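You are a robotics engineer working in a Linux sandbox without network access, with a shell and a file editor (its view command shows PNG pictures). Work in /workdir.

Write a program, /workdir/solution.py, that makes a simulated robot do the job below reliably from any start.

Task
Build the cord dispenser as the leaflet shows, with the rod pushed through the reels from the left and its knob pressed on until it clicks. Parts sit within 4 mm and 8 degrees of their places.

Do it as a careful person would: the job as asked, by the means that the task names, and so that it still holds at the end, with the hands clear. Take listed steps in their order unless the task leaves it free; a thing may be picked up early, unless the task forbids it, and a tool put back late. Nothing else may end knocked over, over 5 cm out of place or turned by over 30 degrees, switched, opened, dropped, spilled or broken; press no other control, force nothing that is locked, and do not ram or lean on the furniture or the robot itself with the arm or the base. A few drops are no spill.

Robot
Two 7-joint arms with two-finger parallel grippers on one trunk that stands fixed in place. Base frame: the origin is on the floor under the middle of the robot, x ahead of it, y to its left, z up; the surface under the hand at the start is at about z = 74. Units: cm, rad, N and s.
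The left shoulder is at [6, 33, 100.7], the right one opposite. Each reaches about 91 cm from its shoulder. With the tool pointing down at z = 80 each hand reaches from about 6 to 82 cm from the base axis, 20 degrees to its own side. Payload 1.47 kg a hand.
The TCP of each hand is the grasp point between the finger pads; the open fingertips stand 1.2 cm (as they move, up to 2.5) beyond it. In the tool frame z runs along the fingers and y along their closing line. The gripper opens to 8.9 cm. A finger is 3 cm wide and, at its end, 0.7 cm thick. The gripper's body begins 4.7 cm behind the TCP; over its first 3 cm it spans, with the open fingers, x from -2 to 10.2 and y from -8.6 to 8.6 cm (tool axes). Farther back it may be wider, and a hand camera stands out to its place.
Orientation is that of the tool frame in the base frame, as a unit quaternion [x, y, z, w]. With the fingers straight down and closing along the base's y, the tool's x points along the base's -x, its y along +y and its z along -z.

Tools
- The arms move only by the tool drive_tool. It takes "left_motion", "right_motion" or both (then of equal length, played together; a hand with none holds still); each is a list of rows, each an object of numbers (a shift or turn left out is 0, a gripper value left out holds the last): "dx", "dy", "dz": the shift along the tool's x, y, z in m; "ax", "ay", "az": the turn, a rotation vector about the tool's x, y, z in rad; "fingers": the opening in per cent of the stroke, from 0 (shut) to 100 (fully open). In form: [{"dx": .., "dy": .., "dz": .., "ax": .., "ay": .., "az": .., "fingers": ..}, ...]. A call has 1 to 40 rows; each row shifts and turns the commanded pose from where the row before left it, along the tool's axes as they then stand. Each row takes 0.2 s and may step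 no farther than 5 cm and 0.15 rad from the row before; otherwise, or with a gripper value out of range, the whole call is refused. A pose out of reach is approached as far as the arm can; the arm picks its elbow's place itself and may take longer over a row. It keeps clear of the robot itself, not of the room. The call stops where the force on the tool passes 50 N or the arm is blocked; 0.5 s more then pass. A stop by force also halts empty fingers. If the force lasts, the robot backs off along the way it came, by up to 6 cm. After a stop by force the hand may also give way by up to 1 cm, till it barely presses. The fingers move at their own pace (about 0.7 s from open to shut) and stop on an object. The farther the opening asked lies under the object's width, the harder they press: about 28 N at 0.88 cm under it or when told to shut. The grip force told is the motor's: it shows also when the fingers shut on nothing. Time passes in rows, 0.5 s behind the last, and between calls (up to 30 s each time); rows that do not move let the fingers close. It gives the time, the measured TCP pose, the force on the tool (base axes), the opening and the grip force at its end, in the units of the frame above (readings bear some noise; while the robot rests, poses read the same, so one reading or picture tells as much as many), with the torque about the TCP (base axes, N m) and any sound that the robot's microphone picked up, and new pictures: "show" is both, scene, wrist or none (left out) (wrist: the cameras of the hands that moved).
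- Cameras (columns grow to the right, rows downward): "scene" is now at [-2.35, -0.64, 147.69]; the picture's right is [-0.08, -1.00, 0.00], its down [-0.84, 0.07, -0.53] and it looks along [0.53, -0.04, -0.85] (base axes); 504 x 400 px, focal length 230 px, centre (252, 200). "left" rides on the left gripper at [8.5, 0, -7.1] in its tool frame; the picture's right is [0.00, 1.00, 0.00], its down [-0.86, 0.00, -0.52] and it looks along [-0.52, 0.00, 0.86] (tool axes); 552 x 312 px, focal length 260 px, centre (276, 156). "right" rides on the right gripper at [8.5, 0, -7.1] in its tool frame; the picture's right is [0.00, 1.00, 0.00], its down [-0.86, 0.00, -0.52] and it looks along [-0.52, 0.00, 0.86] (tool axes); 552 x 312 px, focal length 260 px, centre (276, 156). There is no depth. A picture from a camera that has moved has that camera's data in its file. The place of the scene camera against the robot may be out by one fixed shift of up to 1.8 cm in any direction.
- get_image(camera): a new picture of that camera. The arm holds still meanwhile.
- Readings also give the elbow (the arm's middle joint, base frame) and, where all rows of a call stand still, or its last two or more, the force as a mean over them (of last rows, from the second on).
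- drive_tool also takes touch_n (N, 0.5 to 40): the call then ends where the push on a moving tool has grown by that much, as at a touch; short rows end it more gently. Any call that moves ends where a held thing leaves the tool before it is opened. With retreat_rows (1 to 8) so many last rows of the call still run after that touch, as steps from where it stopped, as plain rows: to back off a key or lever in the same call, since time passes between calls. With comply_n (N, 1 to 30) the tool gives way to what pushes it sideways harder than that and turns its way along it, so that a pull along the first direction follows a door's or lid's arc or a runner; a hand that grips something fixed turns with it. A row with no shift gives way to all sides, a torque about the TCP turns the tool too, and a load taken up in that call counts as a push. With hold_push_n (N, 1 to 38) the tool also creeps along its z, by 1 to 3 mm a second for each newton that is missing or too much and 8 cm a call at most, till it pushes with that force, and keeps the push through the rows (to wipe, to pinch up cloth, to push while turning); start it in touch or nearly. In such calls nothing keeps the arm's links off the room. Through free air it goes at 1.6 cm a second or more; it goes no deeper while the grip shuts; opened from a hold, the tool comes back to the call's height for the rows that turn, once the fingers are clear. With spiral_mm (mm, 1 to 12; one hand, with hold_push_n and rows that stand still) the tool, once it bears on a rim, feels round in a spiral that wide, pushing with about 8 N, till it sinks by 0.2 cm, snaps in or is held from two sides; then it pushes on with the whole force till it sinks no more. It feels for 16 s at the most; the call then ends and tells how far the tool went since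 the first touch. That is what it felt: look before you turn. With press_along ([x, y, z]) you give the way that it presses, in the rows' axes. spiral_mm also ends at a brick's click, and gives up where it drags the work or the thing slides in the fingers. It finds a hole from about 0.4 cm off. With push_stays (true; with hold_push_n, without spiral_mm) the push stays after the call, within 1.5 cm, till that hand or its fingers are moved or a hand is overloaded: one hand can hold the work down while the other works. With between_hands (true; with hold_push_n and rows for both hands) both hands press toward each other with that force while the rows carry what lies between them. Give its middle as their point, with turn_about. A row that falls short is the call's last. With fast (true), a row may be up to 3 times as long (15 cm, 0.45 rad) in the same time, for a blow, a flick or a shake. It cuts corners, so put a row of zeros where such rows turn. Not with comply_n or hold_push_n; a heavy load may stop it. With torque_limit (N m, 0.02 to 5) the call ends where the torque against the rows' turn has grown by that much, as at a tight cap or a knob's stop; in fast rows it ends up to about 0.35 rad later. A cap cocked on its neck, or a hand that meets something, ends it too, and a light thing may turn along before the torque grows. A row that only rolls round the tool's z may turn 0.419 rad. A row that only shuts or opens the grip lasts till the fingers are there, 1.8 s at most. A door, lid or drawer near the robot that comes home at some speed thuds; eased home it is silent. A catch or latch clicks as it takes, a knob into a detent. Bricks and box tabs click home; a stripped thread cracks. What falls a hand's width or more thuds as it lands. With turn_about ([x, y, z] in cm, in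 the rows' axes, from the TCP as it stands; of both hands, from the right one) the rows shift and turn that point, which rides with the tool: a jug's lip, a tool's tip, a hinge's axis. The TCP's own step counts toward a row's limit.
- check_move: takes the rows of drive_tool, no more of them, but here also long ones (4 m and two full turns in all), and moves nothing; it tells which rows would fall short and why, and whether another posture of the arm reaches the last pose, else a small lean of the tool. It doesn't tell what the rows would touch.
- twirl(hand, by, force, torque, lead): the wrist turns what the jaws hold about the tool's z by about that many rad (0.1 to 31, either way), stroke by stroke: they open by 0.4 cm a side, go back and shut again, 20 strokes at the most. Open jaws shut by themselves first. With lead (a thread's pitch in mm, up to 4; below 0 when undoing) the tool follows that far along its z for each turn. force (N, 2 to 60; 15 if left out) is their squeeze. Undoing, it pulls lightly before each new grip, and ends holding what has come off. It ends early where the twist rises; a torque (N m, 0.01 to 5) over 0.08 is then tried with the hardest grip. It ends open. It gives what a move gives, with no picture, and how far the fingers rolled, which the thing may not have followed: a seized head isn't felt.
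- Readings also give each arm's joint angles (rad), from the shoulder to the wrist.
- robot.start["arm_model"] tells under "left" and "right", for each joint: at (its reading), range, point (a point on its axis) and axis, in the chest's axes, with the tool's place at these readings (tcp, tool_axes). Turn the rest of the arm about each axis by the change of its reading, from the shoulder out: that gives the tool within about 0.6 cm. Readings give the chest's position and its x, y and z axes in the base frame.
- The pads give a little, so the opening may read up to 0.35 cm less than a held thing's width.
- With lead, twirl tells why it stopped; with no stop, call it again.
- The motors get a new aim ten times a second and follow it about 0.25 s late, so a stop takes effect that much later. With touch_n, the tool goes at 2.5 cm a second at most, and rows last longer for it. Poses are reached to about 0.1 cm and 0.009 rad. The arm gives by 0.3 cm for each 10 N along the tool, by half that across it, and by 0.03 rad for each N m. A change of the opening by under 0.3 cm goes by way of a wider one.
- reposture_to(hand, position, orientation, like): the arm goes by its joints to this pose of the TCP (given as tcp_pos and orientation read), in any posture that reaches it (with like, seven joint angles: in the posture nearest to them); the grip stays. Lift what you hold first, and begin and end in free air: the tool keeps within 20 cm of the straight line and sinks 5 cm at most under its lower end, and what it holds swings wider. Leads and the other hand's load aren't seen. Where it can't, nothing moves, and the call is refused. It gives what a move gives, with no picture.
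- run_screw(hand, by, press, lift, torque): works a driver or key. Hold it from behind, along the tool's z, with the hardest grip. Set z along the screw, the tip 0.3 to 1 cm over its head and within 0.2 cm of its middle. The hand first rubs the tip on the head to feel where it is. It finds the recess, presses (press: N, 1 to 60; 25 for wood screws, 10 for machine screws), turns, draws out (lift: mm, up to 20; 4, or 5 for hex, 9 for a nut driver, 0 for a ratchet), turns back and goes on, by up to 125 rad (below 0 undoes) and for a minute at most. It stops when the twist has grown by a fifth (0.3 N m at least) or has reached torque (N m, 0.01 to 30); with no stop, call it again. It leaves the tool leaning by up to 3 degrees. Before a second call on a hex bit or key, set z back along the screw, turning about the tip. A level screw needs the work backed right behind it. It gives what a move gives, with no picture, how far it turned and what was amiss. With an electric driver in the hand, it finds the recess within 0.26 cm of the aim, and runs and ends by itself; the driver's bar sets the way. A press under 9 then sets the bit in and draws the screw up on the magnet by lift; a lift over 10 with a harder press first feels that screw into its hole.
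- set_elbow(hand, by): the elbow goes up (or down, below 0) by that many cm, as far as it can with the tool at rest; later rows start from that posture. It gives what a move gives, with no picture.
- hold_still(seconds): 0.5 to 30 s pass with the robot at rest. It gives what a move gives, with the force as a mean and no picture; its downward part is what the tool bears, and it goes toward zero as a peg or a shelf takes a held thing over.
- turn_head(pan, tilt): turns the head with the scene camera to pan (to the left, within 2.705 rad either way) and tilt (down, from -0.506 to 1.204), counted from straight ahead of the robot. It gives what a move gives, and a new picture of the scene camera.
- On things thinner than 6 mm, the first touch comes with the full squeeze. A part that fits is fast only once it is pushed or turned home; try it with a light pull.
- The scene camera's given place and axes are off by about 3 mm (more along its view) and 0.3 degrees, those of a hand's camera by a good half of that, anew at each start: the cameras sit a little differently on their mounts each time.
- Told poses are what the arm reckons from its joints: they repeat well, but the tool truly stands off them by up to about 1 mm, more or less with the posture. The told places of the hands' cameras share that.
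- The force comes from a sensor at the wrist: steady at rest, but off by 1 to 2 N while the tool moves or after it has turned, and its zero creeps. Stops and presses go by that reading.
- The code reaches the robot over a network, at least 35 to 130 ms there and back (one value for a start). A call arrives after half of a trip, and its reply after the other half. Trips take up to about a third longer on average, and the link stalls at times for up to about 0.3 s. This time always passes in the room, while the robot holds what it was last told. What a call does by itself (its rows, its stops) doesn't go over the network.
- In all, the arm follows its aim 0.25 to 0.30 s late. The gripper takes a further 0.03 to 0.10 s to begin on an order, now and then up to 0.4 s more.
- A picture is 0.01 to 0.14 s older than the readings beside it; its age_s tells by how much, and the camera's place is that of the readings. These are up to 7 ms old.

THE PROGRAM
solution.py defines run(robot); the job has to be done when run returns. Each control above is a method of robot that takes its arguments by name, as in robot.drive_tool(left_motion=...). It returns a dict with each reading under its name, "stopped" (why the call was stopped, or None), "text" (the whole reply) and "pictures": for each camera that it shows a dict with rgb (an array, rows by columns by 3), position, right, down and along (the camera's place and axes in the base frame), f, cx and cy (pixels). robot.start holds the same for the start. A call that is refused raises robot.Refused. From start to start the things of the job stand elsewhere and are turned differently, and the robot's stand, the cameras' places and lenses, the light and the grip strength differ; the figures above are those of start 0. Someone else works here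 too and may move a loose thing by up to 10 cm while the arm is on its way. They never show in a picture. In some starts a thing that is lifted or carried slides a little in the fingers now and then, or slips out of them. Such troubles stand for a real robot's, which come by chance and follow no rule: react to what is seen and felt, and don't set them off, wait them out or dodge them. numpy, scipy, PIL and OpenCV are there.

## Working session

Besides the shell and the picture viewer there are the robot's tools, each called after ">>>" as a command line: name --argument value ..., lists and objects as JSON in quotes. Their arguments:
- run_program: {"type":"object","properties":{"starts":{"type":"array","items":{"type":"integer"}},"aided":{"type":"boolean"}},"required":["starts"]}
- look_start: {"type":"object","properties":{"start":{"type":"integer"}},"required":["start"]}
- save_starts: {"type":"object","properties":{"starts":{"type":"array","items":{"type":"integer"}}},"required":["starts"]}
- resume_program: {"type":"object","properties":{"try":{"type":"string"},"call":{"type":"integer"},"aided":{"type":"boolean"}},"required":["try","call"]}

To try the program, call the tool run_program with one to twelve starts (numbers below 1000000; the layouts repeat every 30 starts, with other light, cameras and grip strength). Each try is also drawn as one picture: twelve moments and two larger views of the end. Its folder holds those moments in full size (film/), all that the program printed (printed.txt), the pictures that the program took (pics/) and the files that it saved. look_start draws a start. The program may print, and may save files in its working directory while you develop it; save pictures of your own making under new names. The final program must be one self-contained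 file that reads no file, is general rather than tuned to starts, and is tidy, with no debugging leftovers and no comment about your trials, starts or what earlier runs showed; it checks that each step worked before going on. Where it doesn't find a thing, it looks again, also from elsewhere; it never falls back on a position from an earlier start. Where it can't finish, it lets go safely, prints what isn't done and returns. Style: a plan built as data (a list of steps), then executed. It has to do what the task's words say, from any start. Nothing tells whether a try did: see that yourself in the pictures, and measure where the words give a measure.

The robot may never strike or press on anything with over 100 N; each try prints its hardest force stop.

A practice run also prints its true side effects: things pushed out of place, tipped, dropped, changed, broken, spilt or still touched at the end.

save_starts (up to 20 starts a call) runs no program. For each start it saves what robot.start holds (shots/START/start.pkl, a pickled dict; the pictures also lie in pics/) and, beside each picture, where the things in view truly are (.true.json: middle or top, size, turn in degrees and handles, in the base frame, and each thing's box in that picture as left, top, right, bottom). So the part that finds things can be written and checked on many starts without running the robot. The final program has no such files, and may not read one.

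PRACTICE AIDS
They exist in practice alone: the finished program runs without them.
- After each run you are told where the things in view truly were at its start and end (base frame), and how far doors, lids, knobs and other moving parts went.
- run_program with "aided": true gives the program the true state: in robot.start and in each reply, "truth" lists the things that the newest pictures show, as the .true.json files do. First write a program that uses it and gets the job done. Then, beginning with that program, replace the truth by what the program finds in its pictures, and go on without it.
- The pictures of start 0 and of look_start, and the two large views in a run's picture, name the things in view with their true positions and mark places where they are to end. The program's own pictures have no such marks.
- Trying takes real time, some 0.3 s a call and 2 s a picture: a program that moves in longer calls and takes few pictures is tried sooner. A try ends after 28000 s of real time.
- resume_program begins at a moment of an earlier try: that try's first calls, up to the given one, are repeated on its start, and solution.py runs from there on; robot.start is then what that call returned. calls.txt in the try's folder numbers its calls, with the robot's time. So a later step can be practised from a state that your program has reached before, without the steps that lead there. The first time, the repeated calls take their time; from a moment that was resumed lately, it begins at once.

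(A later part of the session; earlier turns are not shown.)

```bash
cd /workdir; cat dev/src/2_shapes.py | sed -n 1,400p | grep -n "#\|\"\"\"" | cut -c1-140; cat dev/src/6_grips.py
```

```text
2:# ---------------------------------------------------------------- shapes
5:    """A convex solid."""
18:        """How far all the points lie beyond one face."""
43:    """Rows of point and tangent along a straight edge."""
51:    """Rows of point and tangent along a circle round the z axis of place."""
59:    """Blocks with sharp edges, cones (z0, r0, z1, r1) round the z axis, and further visible edges.
63:    """
87:        """The pose at which the shape rests on the table, if it lies nearly as in one of its stances."""
97:        """The pose with this attitude at which the shape touches the table, its middle over the spot."""
102:        """All edges, with the cones' contours as seen from eye."""
115:# The base's x points to its right, y to its back and z up from the table.
160:    """The knob and the rod's head have their open face at z = 0 and their closed end below it."""
167:    """Points on the leaflet's leaning sheet, and for each whether a strongly coloured drawing covers it."""


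# ---------------------------------------------------------------- grips and seats

Grip = collections.namedtuple("Grip", "tool width")

# A part's seat in the base, the turns that leave it alike, the grips that seat it, the grips in which the
# other hand can pass it on, and the pinches (middle, closing line, width) that can lift it from anywhere.
Part = collections.namedtuple("Part", "seat likenesses grips helps pinches")


def grips(tips, approach, closing, width, senses=(1, -1)):
    """Tool poses in a part's frame, with the middle of the fingertips at tips."""
    z = unit(approach)
    origin = np.asarray(tips) - z * fingertip(width)
    return [Grip(pose(origin, np.column_stack([np.cross(s * closing, z), s * closing, z])), width) for s in senses]


HALF_TURNS = [UPRIGHT, turn(Z, PI)]
SPINS = [turn(Z, spin) for spin in np.arange(24) * PI / 12]
BY_HEAD = grips((0.9, 0, -2.1), X, Y, 2 * KNOB_R, [1])[0]


def pinches_across(z, width):
    return [((0, 0, z), spin[:3, 0], width) for spin in SPINS[:12]]


def divider_part(x):
    helps = [grip for s in (1, -1) for grip in grips((0.22 * s, 0, 1.85), s * X, Z, 3.7)]
    pinches = [((0, 0, 1.85), Y, 5.7)] + [((0, y, 1.85), axis, width) for y in (0, 1.6, -1.6)
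                                          for axis, width in ((X, 0.8), (Z, 3.7))]
    return Part(shift(x, AXLE_Y, FLOOR_Z), HALF_TURNS, grips((0, 0, 2.2), -Z, Y, 5.7), helps, pinches)


def reel_part(x):
    helps = [grip for s in (1, -1) for grip in grips((0, 0, 1.25 * s), s * Z, X, 2 * REEL_R)]
    return Part(shift(x, AXLE_Y, REEL_Z) @ turn(Y, PI / 2), SPINS + [spin @ DOWN for spin in SPINS],
                grips((0.8, 0, 0), X, Y, 2 * REEL_R), helps, [((0, 0, 0), Z, REEL_W)] + pinches_across(0, 2 * REEL_R))


def rod_part():
    fitting = grips((1, 0, 6), X + 0.27 * Z, Y, 1.0, [1]) + grips((0.62, 0, 6), X, Y, 1.0, [1])
    pinches = [pinch for z in (3.5, 6, 8.5) for pinch in pinches_across(z, 1.0)]
    return Part(shift(-WALL_X) @ ALONG_AXLE, SPINS, fitting, [], pinches)


def knob_part():
    width = 2 * KNOB_R
    fitting = grips((-0.8, 0, -1.05), Z - 0.47 * X, Y, width, [1]) + grips((-0.9, 0, -2.1), -X, Y, width, [-1])
    pinches = [((0, 0, -1.1), Z, KNOB_LENGTH)] + pinches_across(-1.0, width)
    return Part(shift(WALL_X) @ ALONG_AXLE @ DOWN, SPINS, fitting, [], pinches)


def comb_part():
    helps = [grip for s in (1, -1) for x in (4.2, -4.2) for grip in grips((x, 0.6 * s, 1.5), s * Y, Z, 3.0)]
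    pinches = [((x, 0, 1.5), axis, width) for x in (0, 2.2, -2.2, 4.2, -4.2) for axis, width in ((Y, 1.6), (Z, 3.0))]
    return Part(shift(0, PIN_Y, FLOOR_Z), HALF_TURNS, grips((0, 0, 1.8), -Z, Y, 1.6), helps, pinches)


PARTS = {
    "base": Part(UPRIGHT, [UPRIGHT], grips((0, AXLE_Y, 1.9), -Z, Y, 2 * RAIL_Y), [], []),
    "first divider": divider_part(SLOT_X),
    "second divider": divider_part(-SLOT_X),
    "red reel": reel_part(-BAY_X),
    "yellow reel": reel_part(0),
    "blue reel": reel_part(BAY_X),
    "rod": rod_part(),
    "knob": knob_part(),
    "comb": comb_part(),
}
```

>>> run_program --starts '[1000,1001,1002,1003,1004,1005,1006,1007,1008,1009,1010,1011]' --aided false

```text
start 1000: the program ran to its end; ended at 522 s after 307 calls; force stops 0; side effects: none; picture: runs/037_start1000/film.png
truly, at the start (base frame, cm): dispenser base middle [45.2, 2.5, 77.1], turned 62.0 degrees; divider middle [30.1, 27.3, 76.6], turned -62.0 degrees; divider middle [33.4, 21.1, 76.6], turned -62.0 degrees; red cord reel middle [48.2, -34.1, 75.5], turned 144.0 degrees; yellow cord reel middle [42.0, -12.6, 75.5], turned 2.0 degrees; blue cord reel middle [28.0, -14.5, 75.5], turned 18.0 degrees; reel rod middle [36.5, 28.0, 76.7], turned 28.0 degrees; cord comb middle [28.5, 5.0, 75.5], turned 123.0 degrees; rod knob middle [47.9, -21.1, 75.1], turned -171.0 degrees; parts rest middle [33.7, 25.3, 75.4], turned -62.0 degrees; leaflet middle [72.4, 0.5, 87.3], turned -98.0 degrees; yellow sample case middle [40.0, -42.5, 74.8], turned -6.0 degrees; green sample case middle [52.0, -49.5, 74.8], turned 5.0 degrees
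truly, at the end (base frame, cm): dispenser base middle [45.2, 2.6, 77.1], turned -93.0 degrees; divider middle [46.5, 4.6, 77.4], turned -93.0 degrees; divider middle [46.3, 0.3, 77.4], turned -93.0 degrees; red cord reel middle [46.6, 6.5, 78.7], turned 177.0 degrees; yellow cord reel middle [46.4, 2.2, 78.7], turned 177.0 degrees; blue cord reel middle [46.1, -1.9, 78.7], turned -3.0 degrees; reel rod middle [46.4, 2.8, 78.9], turned -3.0 degrees; cord comb middle [41.0, 2.9, 77.1], turned -93.0 degrees; rod knob middle [45.9, -5.7, 78.9], turned 177.0 degrees; parts rest middle [33.7, 25.3, 75.4], turned -62.0 degrees; yellow sample case middle [40.0, -42.5, 74.8], turned -6.0 degrees; brown mailer left inner wall middle [38.7, -53.6, 74.1], turned to 0.0 degrees (shut 90.0, open 0.0); green sample case middle [52.0, -49.5, 74.8], turned 5.0 degrees; brown mailer left wall top middle [38.7, -57.0, 74.1], turned to 0.0 degrees (shut 90.0, open 0.0); leaflet middle [72.4, 0.5, 87.3], turned -98.0 degrees; brown mailer left outer wall middle [38.7, -60.5, 74.1], turned to -0.0 degrees (shut 90.0, open 0.0)
truly, parts that move: brown mailer left inner wall turns from 90 (shut) to 0 (open) degrees: 0 at the start, 0 to 0 on the way, 0 at the end; brown mailer left wall top turns from 90 (shut) to 0 (open) degrees: 0 at the start, 0 to 0 on the way, 0 at the end; brown mailer left back ear turns from 90 (shut) to 0 (open) degrees: 0 at the start, 0 to 0 on the way, 0 at the end; brown mailer left outer wall turns from 90 (shut) to 0 (open) degrees: -0 at the start, -0 to -0 on the way, -0 at the end

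start 1001: the program ran to its end; ended at 553 s after 301 calls; force stops 0; side effects: none; picture: runs/037_start1001/film.png
truly, at the start (base frame, cm): dispenser base middle [53.0, 3.8, 77.1], turned -162.0 degrees; divider middle [48.5, 27.9, 76.6], turned -91.0 degrees; divider middle [48.4, 20.9, 76.6], turned -91.0 degrees; red cord reel middle [38.4, -27.3, 75.5], turned -56.0 degrees; yellow cord reel middle [59.0, -17.5, 75.5], turned 56.0 degrees; blue cord reel middle [44.0, -11.0, 75.5], turned 119.0 degrees; reel rod middle [54.5, 25.5, 76.7], turned -1.0 degrees; cord comb middle [35.2, -12.6, 75.5], turned 108.0 degrees; rod knob middle [47.1, -18.2, 75.1], turned 0.0 degrees; parts rest middle [50.7, 24.4, 75.4], turned -91.0 degrees; yellow sample case middle [50.0, -42.5, 74.8], turned -6.0 degrees; leaflet middle [80.2, 4.1, 87.3], turned -79.0 degrees
truly, at the end (base frame, cm): dispenser base middle [52.8, 4.0, 77.1], turned -91.0 degrees; divider middle [54.0, 6.1, 77.4], turned -91.0 degrees; divider middle [54.0, 1.8, 77.4], turned -91.0 degrees; red cord reel middle [54.0, 8.0, 78.7], turned -1.0 degrees; yellow cord reel middle [54.0, 3.8, 78.7], turned -1.0 degrees; blue cord reel middle [53.9, -0.4, 78.7], turned -1.0 degrees; reel rod middle [54.0, 4.3, 78.9], turned -1.0 degrees; cord comb middle [48.6, 4.1, 77.1], turned 89.0 degrees; rod knob middle [53.9, -4.2, 78.9], turned -1.0 degrees; parts rest middle [50.6, 24.4, 75.4], turned -91.0 degrees; yellow sample case middle [50.0, -42.5, 74.8], turned -6.0 degrees; brown mailer left inner wall middle [48.7, -53.6, 74.1], turned to 0.0 degrees (shut 90.0, open 0.0); brown mailer left wall top middle [48.7, -57.0, 74.1], turned to 0.0 degrees (shut 90.0, open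 0.0); brown mailer left front ear middle [40.2, -61.6, 74.1], turned to -0.0 degrees (shut 90.0, open 0.0); green sample case middle [62.0, -49.5, 74.8], turned 5.0 degrees; brown mailer left outer wall middle [48.7, -60.5, 74.1], turned to -0.0 degrees (shut 90.0, open 0.0)
truly, parts that move: brown mailer left inner wall turns from 90 (shut) to 0 (open) degrees: 0 at the start, 0 to 0 on the way, 0 at the end; brown mailer left wall top turns from 90 (shut) to 0 (open) degrees: 0 at the start, 0 to 0 on the way, 0 at the end; brown mailer left front ear turns from 90 (shut) to 0 (open) degrees: -0 at the start, -0 to -0 on the way, -0 at the end; brown mailer left outer wall turns from 90 (shut) to 0 (open) degrees: -0 at the start, -0 to -0 on the way, -0 at the end; brown mailer left back ear turns from 90 (shut) to 0 (open) degrees: 0 at the start, 0 to 0 on the way, 0 at the end

start 1002: the program ran to its end; ended at 588 s after 329 calls; force stops 0; side effects: none; picture: runs/037_start1002/film.png
truly, at the start (base frame, cm): dispenser base middle [37.6, 1.7, 77.1], turned 93.0 degrees; divider middle [35.7, 23.7, 76.6], turned -91.0 degrees; divider middle [35.6, 16.7, 76.6], turned -91.0 degrees; red cord reel middle [35.2, -28.8, 75.5], turned -165.0 degrees; yellow cord reel middle [50.5, -22.1, 75.5], turned -34.0 degrees; blue cord reel middle [39.0, -13.8, 75.5], turned 135.0 degrees; reel rod middle [41.7, 21.3, 76.7], turned -1.0 degrees; cord comb middle [27.0, -16.0, 75.5], turned -64.0 degrees; rod knob middle [42.3, -27.0, 75.1], turned 161.0 degrees; parts rest middle [37.9, 20.2, 75.4], turned -91.0 degrees; yellow sample case middle [40.0, -42.5, 74.8], turned -6.0 degrees; green sample case middle [52.0, -49.5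, 74.8], turned 5.0 degrees; leaflet middle [69.5, -2.0, 87.3], turned -84.0 degrees; brown mailer left inner wall middle [38.7, -53.6, 74.1], turned to 0.0 degrees (shut 90.0, open 0.0); brown mailer left wall top middle [38.7, -57.0, 74.1], turned to 0.0 degrees (shut 90.0, open 0.0); brown mailer left outer wall middle [38.7, -60.5, 74.1], turned to -0.0 degrees (shut 90.0, open 0.0)
truly, at the end (base frame, cm): dispenser base middle [45.4, -0.5, 77.1], turned -103.0 degrees; divider middle [47.0, 1.3, 77.4], turned -103.0 degrees; divider middle [46.0, -2.8, 77.4], turned -103.0 degrees; red cord reel middle [47.4, 3.2, 78.7], turned 167.0 degrees; yellow cord reel middle [46.5, -1.0, 78.7], turned -13.0 degrees; blue cord reel middle [45.5, -5.0, 78.7], turned 167.0 degrees; reel rod middle [46.6, -0.4, 78.9], turned -13.0 degrees; cord comb middle [41.3, 0.6, 77.1], turned -103.0 degrees; rod knob middle [44.6, -8.7, 78.9], turned 167.0 degrees; parts rest middle [37.9, 20.2, 75.4], turned -91.0 degrees; yellow sample case middle [40.0, -42.5, 74.8], turned -6.0 degrees; brown mailer left inner wall middle [38.7, -53.6, 74.1], turned to 0.0 degrees (shut 90.0, open 0.0); green sample case middle [52.0, -49.5, 74.8], turned 5.0 degrees; brown mailer left wall top middle [38.7, -57.0, 74.1], turned to 0.0 degrees (shut 90.0, open 0.0); leaflet middle [69.5, -2.0, 87.3], turned -84.0 degrees; brown mailer left outer wall middle [38.7, -60.5, 74.1], turned to -0.0 degrees (shut 90.0, open 0.0)
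truly, parts that move: brown mailer left inner wall turns from 90 (shut) to 0 (open) degrees: 0 at the start, 0 to 0 on the way, 0 at the end; brown mailer left wall top turns from 90 (shut) to 0 (open) degrees: 0 at the start, 0 to 0 on the way, 0 at the end; brown mailer left outer wall turns from 90 (shut) to 0 (open) degrees: -0 at the start, -0 to -0 on the way, -0 at the end; brown mailer left back ear turns from 90 (shut) to 0 (open) degrees: 0 at the start, 0 to 0 on the way, 0 at the end; brown mailer left lid wing turns from 90 (shut) to 0 (open) degrees: 0 at the start, 0 to 0 on the way, 0 at the end
Trouble on the way to 'base standing with its pins toward the robot': a part slipped out of the fingers.

start 1003: the program ran to its end; ended at 551 s after 300 calls; force stops 0; side effects: none; picture: runs/037_start1003/film.png
truly, at the start (base frame, cm): dispenser base middle [59.9, -2.9, 77.1], turned -79.0 degrees; divider middle [40.5, 27.8, 76.6], turned -85.0 degrees; divider middle [41.1, 20.8, 76.6], turned -85.0 degrees; red cord reel middle [51.0, -33.6, 75.5], turned -66.0 degrees; yellow cord reel middle [60.0, -18.0, 75.5], turned -136.0 degrees; blue cord reel middle [39.6, -11.9, 75.5], turned -54.0 degrees; reel rod middle [46.7, 25.9, 76.7], turned 5.0 degrees; cord comb middle [49.1, 7.6, 75.5], turned 83.0 degrees; rod knob middle [68.5, -26.0, 75.1], turned -87.0 degrees; parts rest middle [43.0, 24.5, 75.4], turned -85.0 degrees; yellow sample case middle [50.0, -42.5, 74.8], turned -6.0 degrees; leaflet middle [80.9, -0.8, 87.3], turned -91.0 degrees
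truly, at the end (base frame, cm): dispenser base middle [58.1, -2.3, 77.1], turned -91.0 degrees; divider middle [59.3, -0.3, 77.4], turned -91.0 degrees; divider middle [59.2, -4.5, 77.4], turned -91.0 degrees; red cord reel middle [59.3, 1.6, 78.7], turned 179.0 degrees; yellow cord reel middle [59.3, -2.6, 78.7], turned -1.0 degrees; blue cord reel middle [59.2, -6.7, 78.7], turned -1.0 degrees; reel rod middle [59.3, -2.1, 78.9], turned -1.0 degrees; cord comb middle [53.9, -2.3, 77.1], turned 89.0 degrees; rod knob middle [59.1, -10.5, 78.9], turned -20.0 degrees; parts rest middle [43.0, 24.5, 75.4], turned -85.0 degrees; yellow sample case middle [50.0, -42.5, 74.8], turned -6.0 degrees; brown mailer left inner wall middle [48.7, -53.6, 74.1], turned to 0.0 degrees (shut 90.0, open 0.0); brown mailer left wall top middle [48.7, -57.0, 74.1], turned to 0.0 degrees (shut 90.0, open 0.0); brown mailer left front ear middle [40.3, -61.6, 74.1], turned to -0.0 degrees (shut 90.0, open 0.0); brown mailer left outer wall middle [48.7, -60.5, 74.1], turned to -0.0 degrees (shut 90.0, open 0.0); brown mailer left back ear middle [57.1, -61.6, 74.1], turned to 0.0 degrees (shut 90.0, open 0.0)
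truly, parts that move: brown mailer left inner wall turns from 90 (shut) to 0 (open) degrees: 0 at the start, 0 to 0 on the way, 0 at the end; brown mailer left wall top turns from 90 (shut) to 0 (open) degrees: 0 at the start, 0 to 0 on the way, 0 at the end; brown mailer left front ear turns from 90 (shut) to 0 (open) degrees: -0 at the start, -0 to -0 on the way, -0 at the end; brown mailer left outer wall turns from 90 (shut) to 0 (open) degrees: -0 at the start, -0 to -0 on the way, -0 at the end; brown mailer left back ear turns from 90 (shut) to 0 (open) degrees: 0 at the start, 0 to 0 on the way, 0 at the end; brown mailer left lid wing turns from 90 (shut) to 0 (open) degrees: 0 at the start, 0 to 0 on the way, 0 at the end

start 1004: the program ran to its end; ended at 540 s after 297 calls; force stops 0; side effects: none; picture: runs/037_start1004/film.png
truly, at the start (base frame, cm): dispenser base middle [40.7, 3.7, 77.1], turned -88.0 degrees; divider middle [47.7, 30.2, 76.6], turned -92.0 degrees; divider middle [47.5, 23.2, 76.6], turned -92.0 degrees; red cord reel middle [26.5, -27.7, 75.5], turned -24.0 degrees; yellow cord reel middle [41.0, -19.2, 75.5], turned 154.0 degrees; blue cord reel middle [29.2, -17.5, 75.5], turned -64.0 degrees; reel rod middle [53.6, 27.7, 76.7], turned -2.0 degrees; cord comb middle [28.4, 9.1, 75.5], turned -60.0 degrees; rod knob middle [39.2, -27.8, 75.1], turned 68.0 degrees; parts rest middle [49.9, 26.7, 75.4], turned -92.0 degrees; leaflet middle [71.0, -3.3, 87.3], turned -82.0 degrees
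truly, at the end (base frame, cm): dispenser base middle [40.7, 3.3, 77.1], turned -88.0 degrees; divider middle [41.8, 5.4, 77.4], turned -88.0 degrees; divider middle [42.0, 1.1, 77.4], turned -88.0 degrees; red cord reel middle [41.8, 7.4, 78.7], turned -178.0 degrees; yellow cord reel middle [41.9, 3.1, 78.7], turned -178.0 degrees; blue cord reel middle [42.0, -1.1, 78.7], turned -178.0 degrees; reel rod middle [41.9, 3.7, 78.9], turned 2.0 degrees; cord comb middle [36.5, 3.1, 77.1], turned 92.0 degrees; rod knob middle [42.1, -4.8, 78.9], turned -178.0 degrees; parts rest middle [49.8, 26.7, 75.4], turned -92.0 degrees; yellow sample case middle [40.0, -42.5, 74.8], turned -6.0 degrees; brown mailer left inner wall middle [38.7, -53.6, 74.1], turned to 0.0 degrees (shut 90.0, open 0.0); green sample case middle [52.0, -49.5, 74.8], turned 5.0 degrees; brown mailer left wall top middle [38.7, -57.0, 74.1], turned to 0.0 degrees (shut 90.0, open 0.0); brown mailer left outer wall middle [38.7, -60.5, 74.1], turned to -0.0 degrees (shut 90.0, open 0.0); leaflet middle [71.0, -3.3, 87.3], turned -82.0 degrees
truly, parts that move: brown mailer left inner wall turns from 90 (shut) to 0 (open) degrees: 0 at the start, 0 to 0 on the way, 0 at the end; brown mailer left wall top turns from 90 (shut) to 0 (open) degrees: 0 at the start, 0 to 0 on the way, 0 at the end; brown mailer left outer wall turns from 90 (shut) to 0 (open) degrees: -0 at the start, -0 to -0 on the way, -0 at the end; brown mailer left front ear turns from 90 (shut) to 0 (open) degrees: -0 at the start, -0 to -0 on the way, -0 at the end; brown mailer left back ear turns from 90 (shut) to 0 (open) degrees: 0 at the start, 0 to 0 on the way, 0 at the end; brown mailer front wall turns from 90 (shut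) to 0 (open) degrees: 0 at the start, 0 to 0 on the way, 0 at the end
Trouble on the way to 'comb on its pins': the left hand met something on its way.

start 1005: the program ran to its end; ended at 473 s after 282 calls; force stops 0; side effects: none; picture: runs/037_start1005/film.png
truly, at the start (base frame, cm): dispenser base middle [50.2, 1.1, 77.1], turned -84.0 degrees; divider middle [57.7, 29.6, 76.6], turned -84.0 degrees; divider middle [58.4, 22.6, 76.6], turned -84.0 degrees; red cord reel middle [43.1, -32.6, 75.5], turned -150.0 degrees; yellow cord reel middle [60.9, -16.6, 75.5], turned -64.0 degrees; blue cord reel middle [48.3, -19.7, 75.5], turned 41.0 degrees; reel rod middle [63.9, 27.8, 76.7], turned 6.0 degrees; cord comb middle [62.1, 4.0, 75.5], turned 98.0 degrees; rod knob middle [56.4, -26.1, 75.1], turned -168.0 degrees; yellow sample case middle [50.0, -42.5, 74.8], turned -6.0 degrees; parts rest middle [60.3, 26.3, 75.4], turned -84.0 degrees; green sample case middle [62.0, -49.5, 74.8], turned 5.0 degrees; brown mailer left inner wall middle [48.7, -53.6, 74.1], turned to 0.0 degrees (shut 90.0, open 0.0); brown mailer left wall top middle [48.7, -57.0, 74.1], turned to 0.0 degrees (shut 90.0, open 0.0)
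truly, at the end (base frame, cm): dispenser base middle [50.4, 0.6, 77.1], turned -85.0 degrees; divider middle [51.3, 2.8, 77.4], turned -85.0 degrees; divider middle [51.8, -1.5, 77.4], turned -85.0 degrees; red cord reel middle [51.2, 4.7, 78.7], turned -175.0 degrees; yellow cord reel middle [51.6, 0.4, 78.7], turned 5.0 degrees; blue cord reel middle [51.9, -3.8, 78.7], turned 5.0 degrees; reel rod middle [51.5, 1.0, 78.9], turned 5.0 degrees; cord comb middle [46.2, 0.2, 77.1], turned 95.0 degrees; rod knob middle [52.3, -7.5, 78.9], turned -175.0 degrees; parts rest middle [60.1, 26.3, 75.4], turned -84.0 degrees; yellow sample case middle [50.0, -42.5, 74.8], turned -6.0 degrees; brown mailer left inner wall middle [48.7, -53.6, 74.1], turned to 0.0 degrees (shut 90.0, open 0.0); brown mailer left front ear middle [40.3, -61.6, 74.1], turned to -0.0 degrees (shut 90.0, open 0.0); brown mailer left outer wall middle [48.7, -60.5, 74.1], turned to -0.0 degrees (shut 90.0, open 0.0); leaflet middle [82.7, 6.6, 87.3], turned -104.0 degrees; brown mailer left back ear middle [57.1, -61.6, 74.1], turned to 0.0 degrees (shut 90.0, open 0.0)
truly, parts that move: brown mailer left inner wall turns from 90 (shut) to 0 (open) degrees: 0 at the start, 0 to 0 on the way, 0 at the end; brown mailer left wall top turns from 90 (shut) to 0 (open) degrees: 0 at the start, 0 to 0 on the way, 0 at the end; brown mailer left outer wall turns from 90 (shut) to 0 (open) degrees: -0 at the start, -0 to -0 on the way, -0 at the end; brown mailer left front ear turns from 90 (shut) to 0 (open) degrees: -0 at the start, -0 to -0 on the way, -0 at the end; brown mailer left back ear turns from 90 (shut) to 0 (open) degrees: 0 at the start, 0 to 0 on the way, 0 at the end; brown mailer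 left lid wing turns from 90 (shut) to 0 (open) degrees: 0 at the start, 0 to 0 on the way, 0 at the end

start 1006: the program ran to its end; ended at 544 s after 301 calls; force stops 0; side effects: none; picture: runs/037_start1006/film.png
truly, at the start (base frame, cm): dispenser base middle [46.4, -3.3, 77.1], turned 101.0 degrees; divider middle [39.7, 29.1, 76.6], turned -76.0 degrees; divider middle [41.5, 22.3, 76.6], turned -76.0 degrees; red cord reel middle [41.2, -23.6, 75.5], turned -73.0 degrees; yellow cord reel middle [49.7, -17.6, 75.5], turned -85.0 degrees; blue cord reel middle [39.7, -32.6, 75.5], turned 132.0 degrees; reel rod middle [46.1, 28.3, 76.7], turned 14.0 degrees; cord comb middle [30.1, -3.3, 75.5], turned -39.0 degrees; rod knob middle [47.8, -25.3, 75.1], turned 104.0 degrees; parts rest middle [42.8, 26.2, 75.4], turned -76.0 degrees; leaflet middle [65.1, -10.1, 87.3], turned -89.0 degrees; yellow sample case middle [40.0, -42.5, 74.8], turned -6.0 degrees; green sample case middle [52.0, -49.5, 74.8], turned 5.0 degrees
truly, at the end (base frame, cm): dispenser base middle [44.4, 4.4, 77.1], turned -90.0 degrees; divider middle [45.6, 6.5, 77.4], turned -90.0 degrees; divider middle [45.6, 2.2, 77.4], turned -90.0 degrees; red cord reel middle [45.6, 8.4, 78.7], turned 180.0 degrees; yellow cord reel middle [45.6, 4.1, 78.7], turned -180.0 degrees; blue cord reel middle [45.6, -0.1, 78.7], turned 180.0 degrees; reel rod middle [45.6, 4.7, 78.9], turned 0.0 degrees; cord comb middle [40.2, 4.4, 77.1], turned -90.0 degrees; rod knob middle [45.6, -3.8, 78.9], turned 0.0 degrees; parts rest middle [42.8, 26.2, 75.4], turned -76.0 degrees; yellow sample case middle [40.0, -42.5, 74.8], turned -6.0 degrees; brown mailer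 left inner wall middle [38.7, -53.6, 74.1], turned to 0.0 degrees (shut 90.0, open 0.0); green sample case middle [52.0, -49.5, 74.8], turned 5.0 degrees; brown mailer left wall top middle [38.7, -57.0, 74.1], turned to 0.0 degrees (shut 90.0, open 0.0); leaflet middle [65.1, -10.1, 87.3], turned -89.0 degrees; brown mailer left outer wall middle [38.7, -60.5, 74.1], turned to -0.0 degrees (shut 90.0, open 0.0)
truly, parts that move: brown mailer left inner wall turns from 90 (shut) to 0 (open) degrees: 0 at the start, 0 to 0 on the way, 0 at the end; brown mailer left wall top turns from 90 (shut) to 0 (open) degrees: 0 at the start, 0 to 0 on the way, 0 at the end; brown mailer left outer wall turns from 90 (shut) to 0 (open) degrees: -0 at the start, -0 to -0 on the way, -0 at the end; brown mailer left back ear turns from 90 (shut) to 0 (open) degrees: 0 at the start, 0 to 0 on the way, 0 at the end

start 1007: the program ran to its end; ended at 673 s after 360 calls; force stops 0; side effects: none; picture: runs/037_start1007/film.png
truly, at the start (base frame, cm): dispenser base middle [48.1, 9.6, 77.1], turned -18.0 degrees; divider middle [36.8, 30.9, 76.6], turned -80.0 degrees; divider middle [38.1, 24.0, 76.6], turned -80.0 degrees; red cord reel middle [44.1, -24.3, 75.5], turned -128.0 degrees; yellow cord reel middle [52.0, -4.1, 75.5], turned -49.0 degrees; blue cord reel middle [36.7, -7.7, 75.5], turned -15.0 degrees; reel rod middle [43.2, 29.6, 76.7], turned 10.0 degrees; cord comb middle [32.1, 4.5, 75.5], turned 57.0 degrees; rod knob middle [51.4, -27.3, 75.1], turned 81.0 degrees; parts rest middle [39.7, 27.8, 75.4], turned -80.0 degrees; leaflet middle [74.6, -0.7, 87.3], turned -92.0 degrees; yellow sample case middle [45.0, -37.5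, 74.8], turned -6.0 degrees
truly, at the end (base frame, cm): dispenser base middle [54.0, 11.6, 77.1], turned -102.0 degrees; divider middle [55.6, 13.4, 77.4], turned -102.0 degrees; divider middle [54.7, 9.2, 77.4], turned -102.0 degrees; red cord reel middle [55.9, 15.2, 78.7], turned 168.0 degrees; yellow cord reel middle [55.0, 11.1, 78.7], turned -12.0 degrees; blue cord reel middle [54.2, 7.0, 78.7], turned -12.0 degrees; reel rod middle [55.2, 11.6, 78.9], turned -12.0 degrees; cord comb middle [49.9, 12.4, 77.1], turned 78.0 degrees; rod knob middle [53.4, 3.3, 78.9], turned -12.0 degrees; parts rest middle [39.7, 27.8, 75.4], turned -80.0 degrees; yellow sample case middle [45.0, -37.5, 74.8], turned -6.0 degrees; brown mailer left inner wall middle [43.7, -48.6, 74.1], turned to 0.0 degrees (shut 90.0, open 0.0); brown mailer left wall top middle [43.7, -52.0, 74.1], turned to 0.0 degrees (shut 90.0, open 0.0); green sample case middle [57.0, -44.5, 74.8], turned 5.0 degrees; brown mailer left outer wall middle [43.7, -55.5, 74.1], turned to -0.0 degrees (shut 90.0, open 0.0); brown mailer left front ear middle [35.3, -56.6, 74.1], turned to -0.0 degrees (shut 90.0, open 0.0)
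truly, parts that move: brown mailer left inner wall turns from 90 (shut) to 0 (open) degrees: 0 at the start, 0 to 0 on the way, 0 at the end; brown mailer left wall top turns from 90 (shut) to 0 (open) degrees: 0 at the start, 0 to 0 on the way, 0 at the end; brown mailer left outer wall turns from 90 (shut) to 0 (open) degrees: -0 at the start, -0 to -0 on the way, -0 at the end; brown mailer left back ear turns from 90 (shut) to 0 (open) degrees: 0 at the start, 0 to 0 on the way, 0 at the end; brown mailer left front ear turns from 90 (shut) to 0 (open) degrees: -0 at the start, -0 to -0 on the way, -0 at the end
Trouble on the way to 'base standing with its pins toward the robot': a part slipped out of the fingers.
Trouble on the way to 'first divider in its slot': the first divider is not where it was.
Trouble on the way to 'comb on its pins': a part slipped out of the fingers.

start 1008: the program ran to its end; ended at 457 s after 276 calls; force stops 0; side effects: none; picture: runs/037_start1008/film.png
truly, at the start (base frame, cm): dispenser base middle [52.5, 6.1, 77.1], turned -103.0 degrees; divider middle [34.2, 31.6, 76.6], turned -69.0 degrees; divider middle [36.7, 25.0, 76.6], turned -69.0 degrees; red cord reel middle [35.1, -18.8, 75.5], turned -2.0 degrees; yellow cord reel middle [52.6, -15.1, 75.5], turned 127.0 degrees; blue cord reel middle [35.6, -5.9, 75.5], turned 10.0 degrees; reel rod middle [40.7, 31.5, 76.7], turned 21.0 degrees; cord comb middle [35.3, 5.8, 75.5], turned 35.0 degrees; rod knob middle [42.1, -15.4, 75.1], turned 61.0 degrees; parts rest middle [37.6, 29.1, 75.4], turned -69.0 degrees; yellow sample case middle [45.0, -37.5, 74.8], turned -6.0 degrees; leaflet middle [77.6, 4.7, 87.3], turned -98.0 degrees
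truly, at the end (base frame, cm): dispenser base middle [52.5, 5.7, 77.1], turned -103.0 degrees; divider middle [54.1, 7.5, 77.4], turned -103.0 degrees; divider middle [53.2, 3.3, 77.4], turned -103.0 degrees; red cord reel middle [54.5, 9.3, 78.7], turned -13.0 degrees; yellow cord reel middle [53.6, 5.2, 78.7], turned 167.0 degrees; blue cord reel middle [52.6, 1.1, 78.7], turned -13.0 degrees; reel rod middle [53.7, 5.7, 78.9], turned -13.0 degrees; cord comb middle [48.4, 6.7, 77.1], turned 77.0 degrees; rod knob middle [51.8, -2.5, 78.9], turned -13.0 degrees; parts rest middle [37.6, 29.1, 75.4], turned -69.0 degrees; yellow sample case middle [45.0, -37.5, 74.8], turned -6.0 degrees; brown mailer left inner wall middle [43.7, -48.6, 74.1], turned to 0.0 degrees (shut 90.0, open 0.0); brown mailer left wall top middle [43.7, -52.0, 74.1], turned to 0.0 degrees (shut 90.0, open 0.0); green sample case middle [57.0, -44.5, 74.8], turned 5.0 degrees; brown mailer left front ear middle [35.3, -56.6, 74.1], turned to -0.0 degrees (shut 90.0, open 0.0); brown mailer left outer wall middle [43.7, -55.5, 74.1], turned to -0.0 degrees (shut 90.0, open 0.0)
truly, parts that move: brown mailer left inner wall turns from 90 (shut) to 0 (open) degrees: 0 at the start, 0 to 0 on the way, 0 at the end; brown mailer left wall top turns from 90 (shut) to 0 (open) degrees: 0 at the start, 0 to 0 on the way, 0 at the end; brown mailer left outer wall turns from 90 (shut) to 0 (open) degrees: -0 at the start, -0 to -0 on the way, -0 at the end; brown mailer left back ear turns from 90 (shut) to 0 (open) degrees: 0 at the start, 0 to 0 on the way, 0 at the end; brown mailer left lid wing turns from 90 (shut) to 0 (open) degrees: 0 at the start, 0 to 0 on the way, 0 at the end; brown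 mailer left front ear turns from 90 (shut) to 0 (open) degrees: -0 at the start, -0 to -0 on the way, -0 at the end

start 1009: the program ran to its end; ended at 507 s after 302 calls; force stops 0; side effects: none; picture: runs/037_start1009/film.png
truly, at the start (base frame, cm): dispenser base middle [44.6, -8.1, 77.1], turned -166.0 degrees; divider middle [47.4, 24.6, 76.6], turned -121.0 degrees; divider middle [43.7, 18.7, 76.6], turned -121.0 degrees; red cord reel middle [33.9, -33.5, 75.5], turned -65.0 degrees; yellow cord reel middle [45.6, -26.0, 75.5], turned 49.0 degrees; blue cord reel middle [25.9, -10.1, 75.5], turned 82.0 degrees; reel rod middle [51.2, 19.5, 76.7], turned -31.0 degrees; cord comb middle [33.4, 4.9, 75.5], turned -16.0 degrees; rod knob middle [54.1, -24.5, 75.1], turned -128.0 degrees; parts rest middle [47.5, 20.5, 75.4], turned -121.0 degrees; yellow sample case middle [40.0, -42.5, 74.8], turned -6.0 degrees; leaflet middle [69.8, -11.0, 87.3], turned -92.0 degrees; green sample case middle [52.0, -49.5, 74.8], turned 5.0 degrees
truly, at the end (base frame, cm): dispenser base middle [46.9, -10.2, 77.1], turned -88.0 degrees; divider middle [48.0, -8.1, 77.4], turned -88.0 degrees; divider middle [48.1, -12.4, 77.4], turned -88.0 degrees; red cord reel middle [48.0, -6.2, 78.7], turned 2.0 degrees; yellow cord reel middle [48.1, -10.4, 78.7], turned 2.0 degrees; blue cord reel middle [48.2, -14.5, 78.7], turned 2.0 degrees; reel rod middle [48.1, -9.8, 78.9], turned 2.0 degrees; cord comb middle [42.7, -10.4, 77.1], turned 92.0 degrees; rod knob middle [48.3, -18.3, 78.9], turned 2.0 degrees; parts rest middle [47.4, 20.5, 75.4], turned -121.0 degrees; yellow sample case middle [40.0, -42.5, 74.8], turned -6.0 degrees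; brown mailer left inner wall middle [38.7, -53.6, 74.1], turned to 0.0 degrees (shut 90.0, open 0.0); brown mailer left wall top middle [38.7, -57.0, 74.1], turned to 0.0 degrees (shut 90.0, open 0.0); brown mailer left outer wall middle [38.7, -60.5, 74.1], turned to -0.0 degrees (shut 90.0, open 0.0); brown mailer left front ear middle [30.3, -61.6, 74.1], turned to -0.0 degrees (shut 90.0, open 0.0); brown mailer left back ear middle [47.1, -61.6, 74.1], turned to 0.0 degrees (shut 90.0, open 0.0)
truly, parts that move: brown mailer left inner wall turns from 90 (shut) to 0 (open) degrees: 0 at the start, 0 to 0 on the way, 0 at the end; brown mailer left wall top turns from 90 (shut) to 0 (open) degrees: 0 at the start, 0 to 0 on the way, 0 at the end; brown mailer left outer wall turns from 90 (shut) to 0 (open) degrees: -0 at the start, -0 to -0 on the way, -0 at the end; brown mailer left front ear turns from 90 (shut) to 0 (open) degrees: -0 at the start, -0 to -0 on the way, -0 at the end; brown mailer left back ear turns from 90 (shut) to 0 (open) degrees: 0 at the start, 0 to 0 on the way, 0 at the end; brown mailer left lid wing turns from 90 (shut) to 0 (open) degrees: 0 at the start, 0 to 0 on the way, 0 at the end
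Trouble on the way to 'base standing with its pins toward the robot': the base is not where it was.

start 1010: the program ran to its end; ended at 502 s after 301 calls; force stops 0; side effects: none; picture: runs/037_start1010/film.png
truly, at the start (base frame, cm): dispenser base middle [52.7, 6.5, 77.1], turned 82.0 degrees; divider middle [39.6, 39.0, 76.6], turned -87.0 degrees; divider middle [40.0, 32.0, 76.6], turned -87.0 degrees; red cord reel middle [35.7, -17.9, 75.5], turned 104.0 degrees; yellow cord reel middle [57.0, -9.4, 75.5], turned -90.0 degrees; blue cord reel middle [34.7, -8.0, 75.5], turned 177.0 degrees; reel rod middle [45.7, 36.9, 76.7], turned 3.0 degrees; cord comb middle [38.7, 17.5, 75.5], turned -72.0 degrees; rod knob middle [46.2, -12.9, 75.1], turned 122.0 degrees; parts rest middle [42.0, 35.6, 75.4], turned -87.0 degrees; leaflet middle [74.3, -2.2, 87.3], turned -87.0 degrees; yellow sample case middle [45.0, -32.5, 74.8], turned -6.0 degrees
truly, at the end (base frame, cm): dispenser base middle [53.1, 14.2, 77.1], turned -90.0 degrees; divider middle [54.3, 16.3, 77.4], turned -90.0 degrees; divider middle [54.3, 12.0, 77.4], turned -90.0 degrees; red cord reel middle [54.3, 18.2, 78.7], turned 0.0 degrees; yellow cord reel middle [54.3, 13.9, 78.7], turned 180.0 degrees; blue cord reel middle [54.3, 9.7, 78.7], turned 0.0 degrees; reel rod middle [54.3, 14.5, 78.9], turned 0.0 degrees; cord comb middle [48.9, 14.2, 77.1], turned -90.0 degrees; rod knob middle [54.2, 6.0, 78.9], turned 0.0 degrees; yellow sample case middle [45.0, -32.5, 74.8], turned -6.0 degrees; parts rest middle [41.9, 35.6, 75.4], turned -87.0 degrees; brown mailer left inner wall middle [43.7, -43.6, 74.1], turned to 0.0 degrees (shut 90.0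, open 0.0); brown mailer left wall top middle [43.7, -47.0, 74.1], turned to 0.0 degrees (shut 90.0, open 0.0); brown mailer left front ear middle [35.3, -51.6, 74.1], turned to -0.0 degrees (shut 90.0, open 0.0); brown mailer left outer wall middle [43.7, -50.5, 74.1], turned to -0.0 degrees (shut 90.0, open 0.0); green sample case middle [57.0, -39.5, 74.8], turned 5.0 degrees
truly, parts that move: brown mailer left inner wall turns from 90 (shut) to 0 (open) degrees: 0 at the start, 0 to 0 on the way, 0 at the end; brown mailer left wall top turns from 90 (shut) to 0 (open) degrees: 0 at the start, 0 to 0 on the way, 0 at the end; brown mailer left outer wall turns from 90 (shut) to 0 (open) degrees: -0 at the start, -0 to -0 on the way, -0 at the end; brown mailer left front ear turns from 90 (shut) to 0 (open) degrees: -0 at the start, -0 to -0 on the way, -0 at the end; brown mailer left back ear turns from 90 (shut) to 0 (open) degrees: 0 at the start, 0 to 0 on the way, 0 at the end
Trouble on the way to 'base standing with its pins toward the robot': the base is not where it was.

start 1011: the program ran to its end; ended at 539 s after 294 calls; force stops 0; side effects: none; picture: runs/037_start1011/film.png
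truly, at the start (base frame, cm): dispenser base middle [58.5, 3.2, 77.1], turned -102.0 degrees; divider middle [54.7, 29.4, 76.6], turned -106.0 degrees; divider middle [52.7, 22.6, 76.6], turned -106.0 degrees; red cord reel middle [55.1, -34.6, 75.5], turned -106.0 degrees; yellow cord reel middle [71.6, -13.8, 75.5], turned 114.0 degrees; blue cord reel middle [62.1, -13.6, 75.5], turned -57.0 degrees; reel rod middle [59.7, 25.4, 76.7], turned -16.0 degrees; cord comb middle [53.2, -17.8, 75.5], turned 78.0 degrees; rod knob middle [54.7, -28.0, 75.1], turned 88.0 degrees; parts rest middle [55.8, 25.4, 75.4], turned -106.0 degrees; yellow sample case middle [60.0, -42.5, 74.8], turned -6.0 degrees
truly, at the end (base frame, cm): dispenser base middle [57.8, 3.3, 77.1], turned -104.0 degrees; divider middle [59.4, 5.1, 77.4], turned -104.0 degrees; divider middle [58.3, 1.0, 77.4], turned -104.0 degrees; red cord reel middle [59.9, 6.9, 78.7], turned -14.0 degrees; yellow cord reel middle [58.8, 2.9, 78.7], turned -14.0 degrees; blue cord reel middle [57.8, -1.2, 78.7], turned -14.0 degrees; reel rod middle [59.0, 3.4, 78.9], turned -14.0 degrees; cord comb middle [53.6, 4.4, 77.1], turned 76.0 degrees; parts rest middle [55.8, 25.4, 75.4], turned -106.0 degrees; yellow sample case middle [60.0, -42.5, 74.8], turned -6.0 degrees; brown mailer left inner wall middle [58.7, -53.6, 74.1], turned to 0.0 degrees (shut 90.0, open 0.0); brown mailer left front ear middle [50.3, -61.6, 74.1], turned to -0.0 degrees (shut 90.0, open 0.0); brown mailer left wall top middle [58.7, -57.0, 74.1], turned to 0.0 degrees (shut 90.0, open 0.0); brown mailer left outer wall middle [58.7, -60.5, 74.1], turned to -0.0 degrees (shut 90.0, open 0.0)
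truly, parts that move: brown mailer left inner wall turns from 90 (shut) to 0 (open) degrees: 0 at the start, 0 to 0 on the way, 0 at the end; brown mailer left wall top turns from 90 (shut) to 0 (open) degrees: 0 at the start, 0 to 0 on the way, 0 at the end; brown mailer left outer wall turns from 90 (shut) to 0 (open) degrees: -0 at the start, -0 to -0 on the way, -0 at the end; brown mailer left front ear turns from 90 (shut) to 0 (open) degrees: -0 at the start, -0 to -0 on the way, -0 at the end; brown mailer left back ear turns from 90 (shut) to 0 (open) degrees: 0 at the start, 0 to 0 on the way, 0 at the end
```

```bash
cd /workdir; cp solution.py /tmp/solution_037.py
ls runs/037_start1011 runs/037_start1011/film; ls runs/037_start1011/pics | tail -6; head -5 runs/037_start1011/calls.txt | cut -c1-250; grep -c -i "snap" runs/037_*/calls.txt; cat runs/037_start1011/printed.txt; python -c "
from PIL import Image; print(Image.open('runs/037_start1011/film.png').size)"
```

```text
runs/037_start1011:
calls.txt
film
film.png
pics
printed.txt
solution.py

runs/037_start1011/film:
00_0s.png
01_28s.png
02_53s.png
03_95s.png
04_127s.png
05_152s.png
06_201s.png
07_245s.png
08_310s.png
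09_388s.png
10_455s.png
11_539s.png
320_left.json
320_left.png
326_right.json
326_right.png
327_left.json
327_left.png
1 6.0 s drive_tool
2 7.1 s drive_tool
3 7.2 s get_image
4 10.1 s drive_tool
5 11.2 s drive_tool
runs/037_start1000/calls.txt:0
runs/037_start1001/calls.txt:0
runs/037_start1002/calls.txt:0
runs/037_start1003/calls.txt:0
runs/037_start1004/calls.txt:0
runs/037_start1005/calls.txt:0
runs/037_start1006/calls.txt:0
runs/037_start1007/calls.txt:0
runs/037_start1008/calls.txt:0
runs/037_start1009/calls.txt:0
runs/037_start1010/calls.txt:0
runs/037_start1011/calls.txt:0
(1280, 1000)
```

View /workdir/runs/037_start1011/film.png

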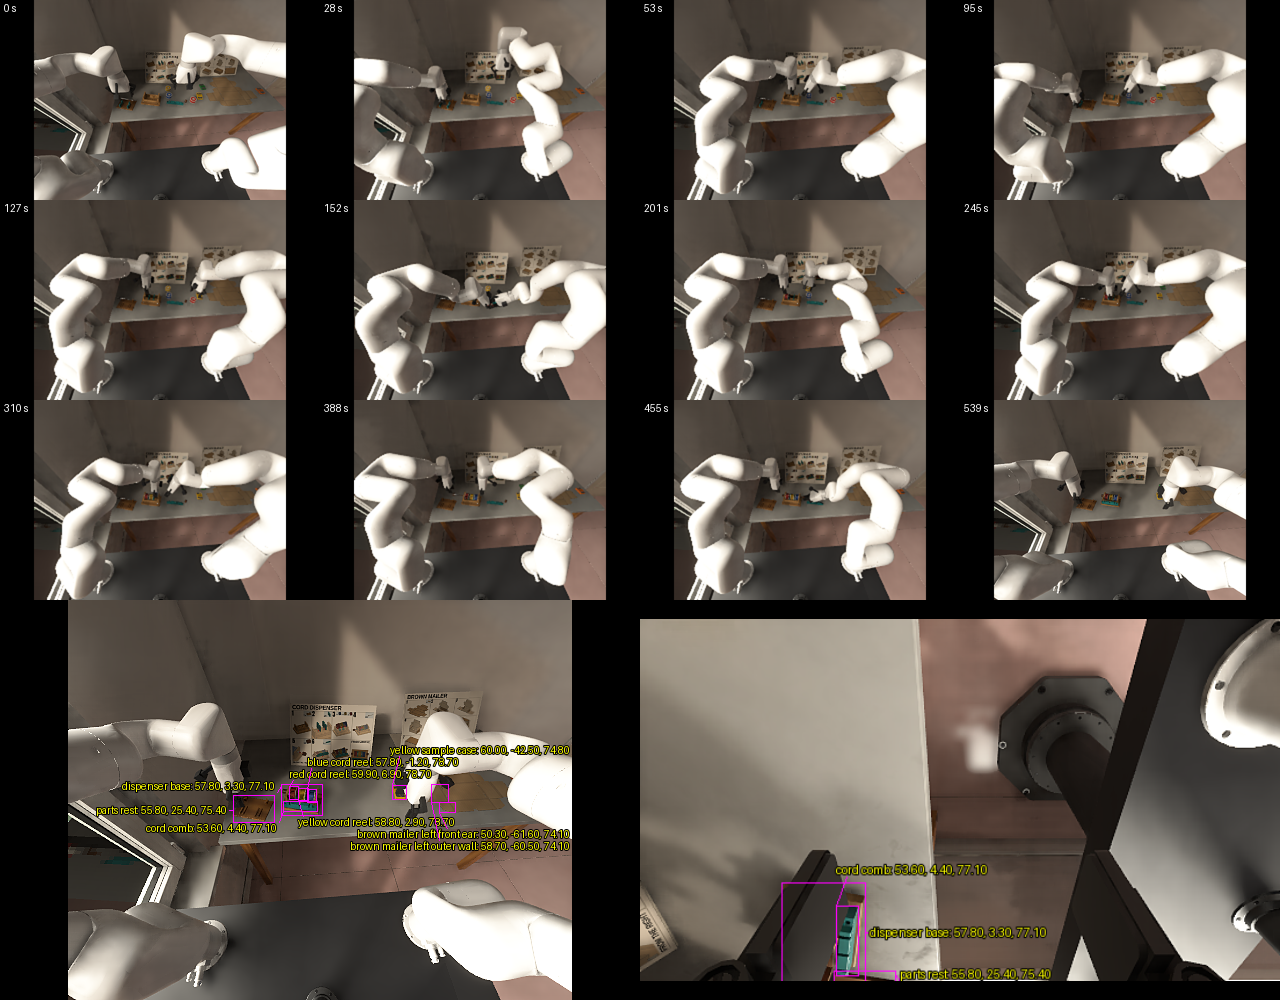

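```bash
cd /workdir; cat > dev/lastviews.py <<'E'
import sys,glob,cv2,numpy as np
rows=[]
for d in sorted(glob.glob(f'/workdir/runs/{sys.argv[1]}*')):
    if len(sys.argv)>2 and d.split('start')[-1] not in sys.argv[2:]: continue
    fs=sorted(glob.glob(d+'/pics/*.png'),key=lambda f:int(f.split('/')[-1].split('_')[0]))[-2:]
    ims=[np.ascontiguousarray(cv2.imread(f)[::-1,::-1]) for f in fs]
    im=np.hstack(ims); im=np.clip(im*(110/max(60,np.median(im))),0,255).astype(np.uint8)
    cv2.putText(im,d.split('start')[-1],(5,22),0,0.8,(0,0,255),2); rows.append(im)
if len(rows)%2: rows.append(rows[0]*0)
cv2.imwrite('/tmp/m.png',np.vstack([np.hstack(rows[i:i+2]) for i in range(0,len(rows),2)]))
E
python dev/lastviews.py 037
```

```text
(no output)
```

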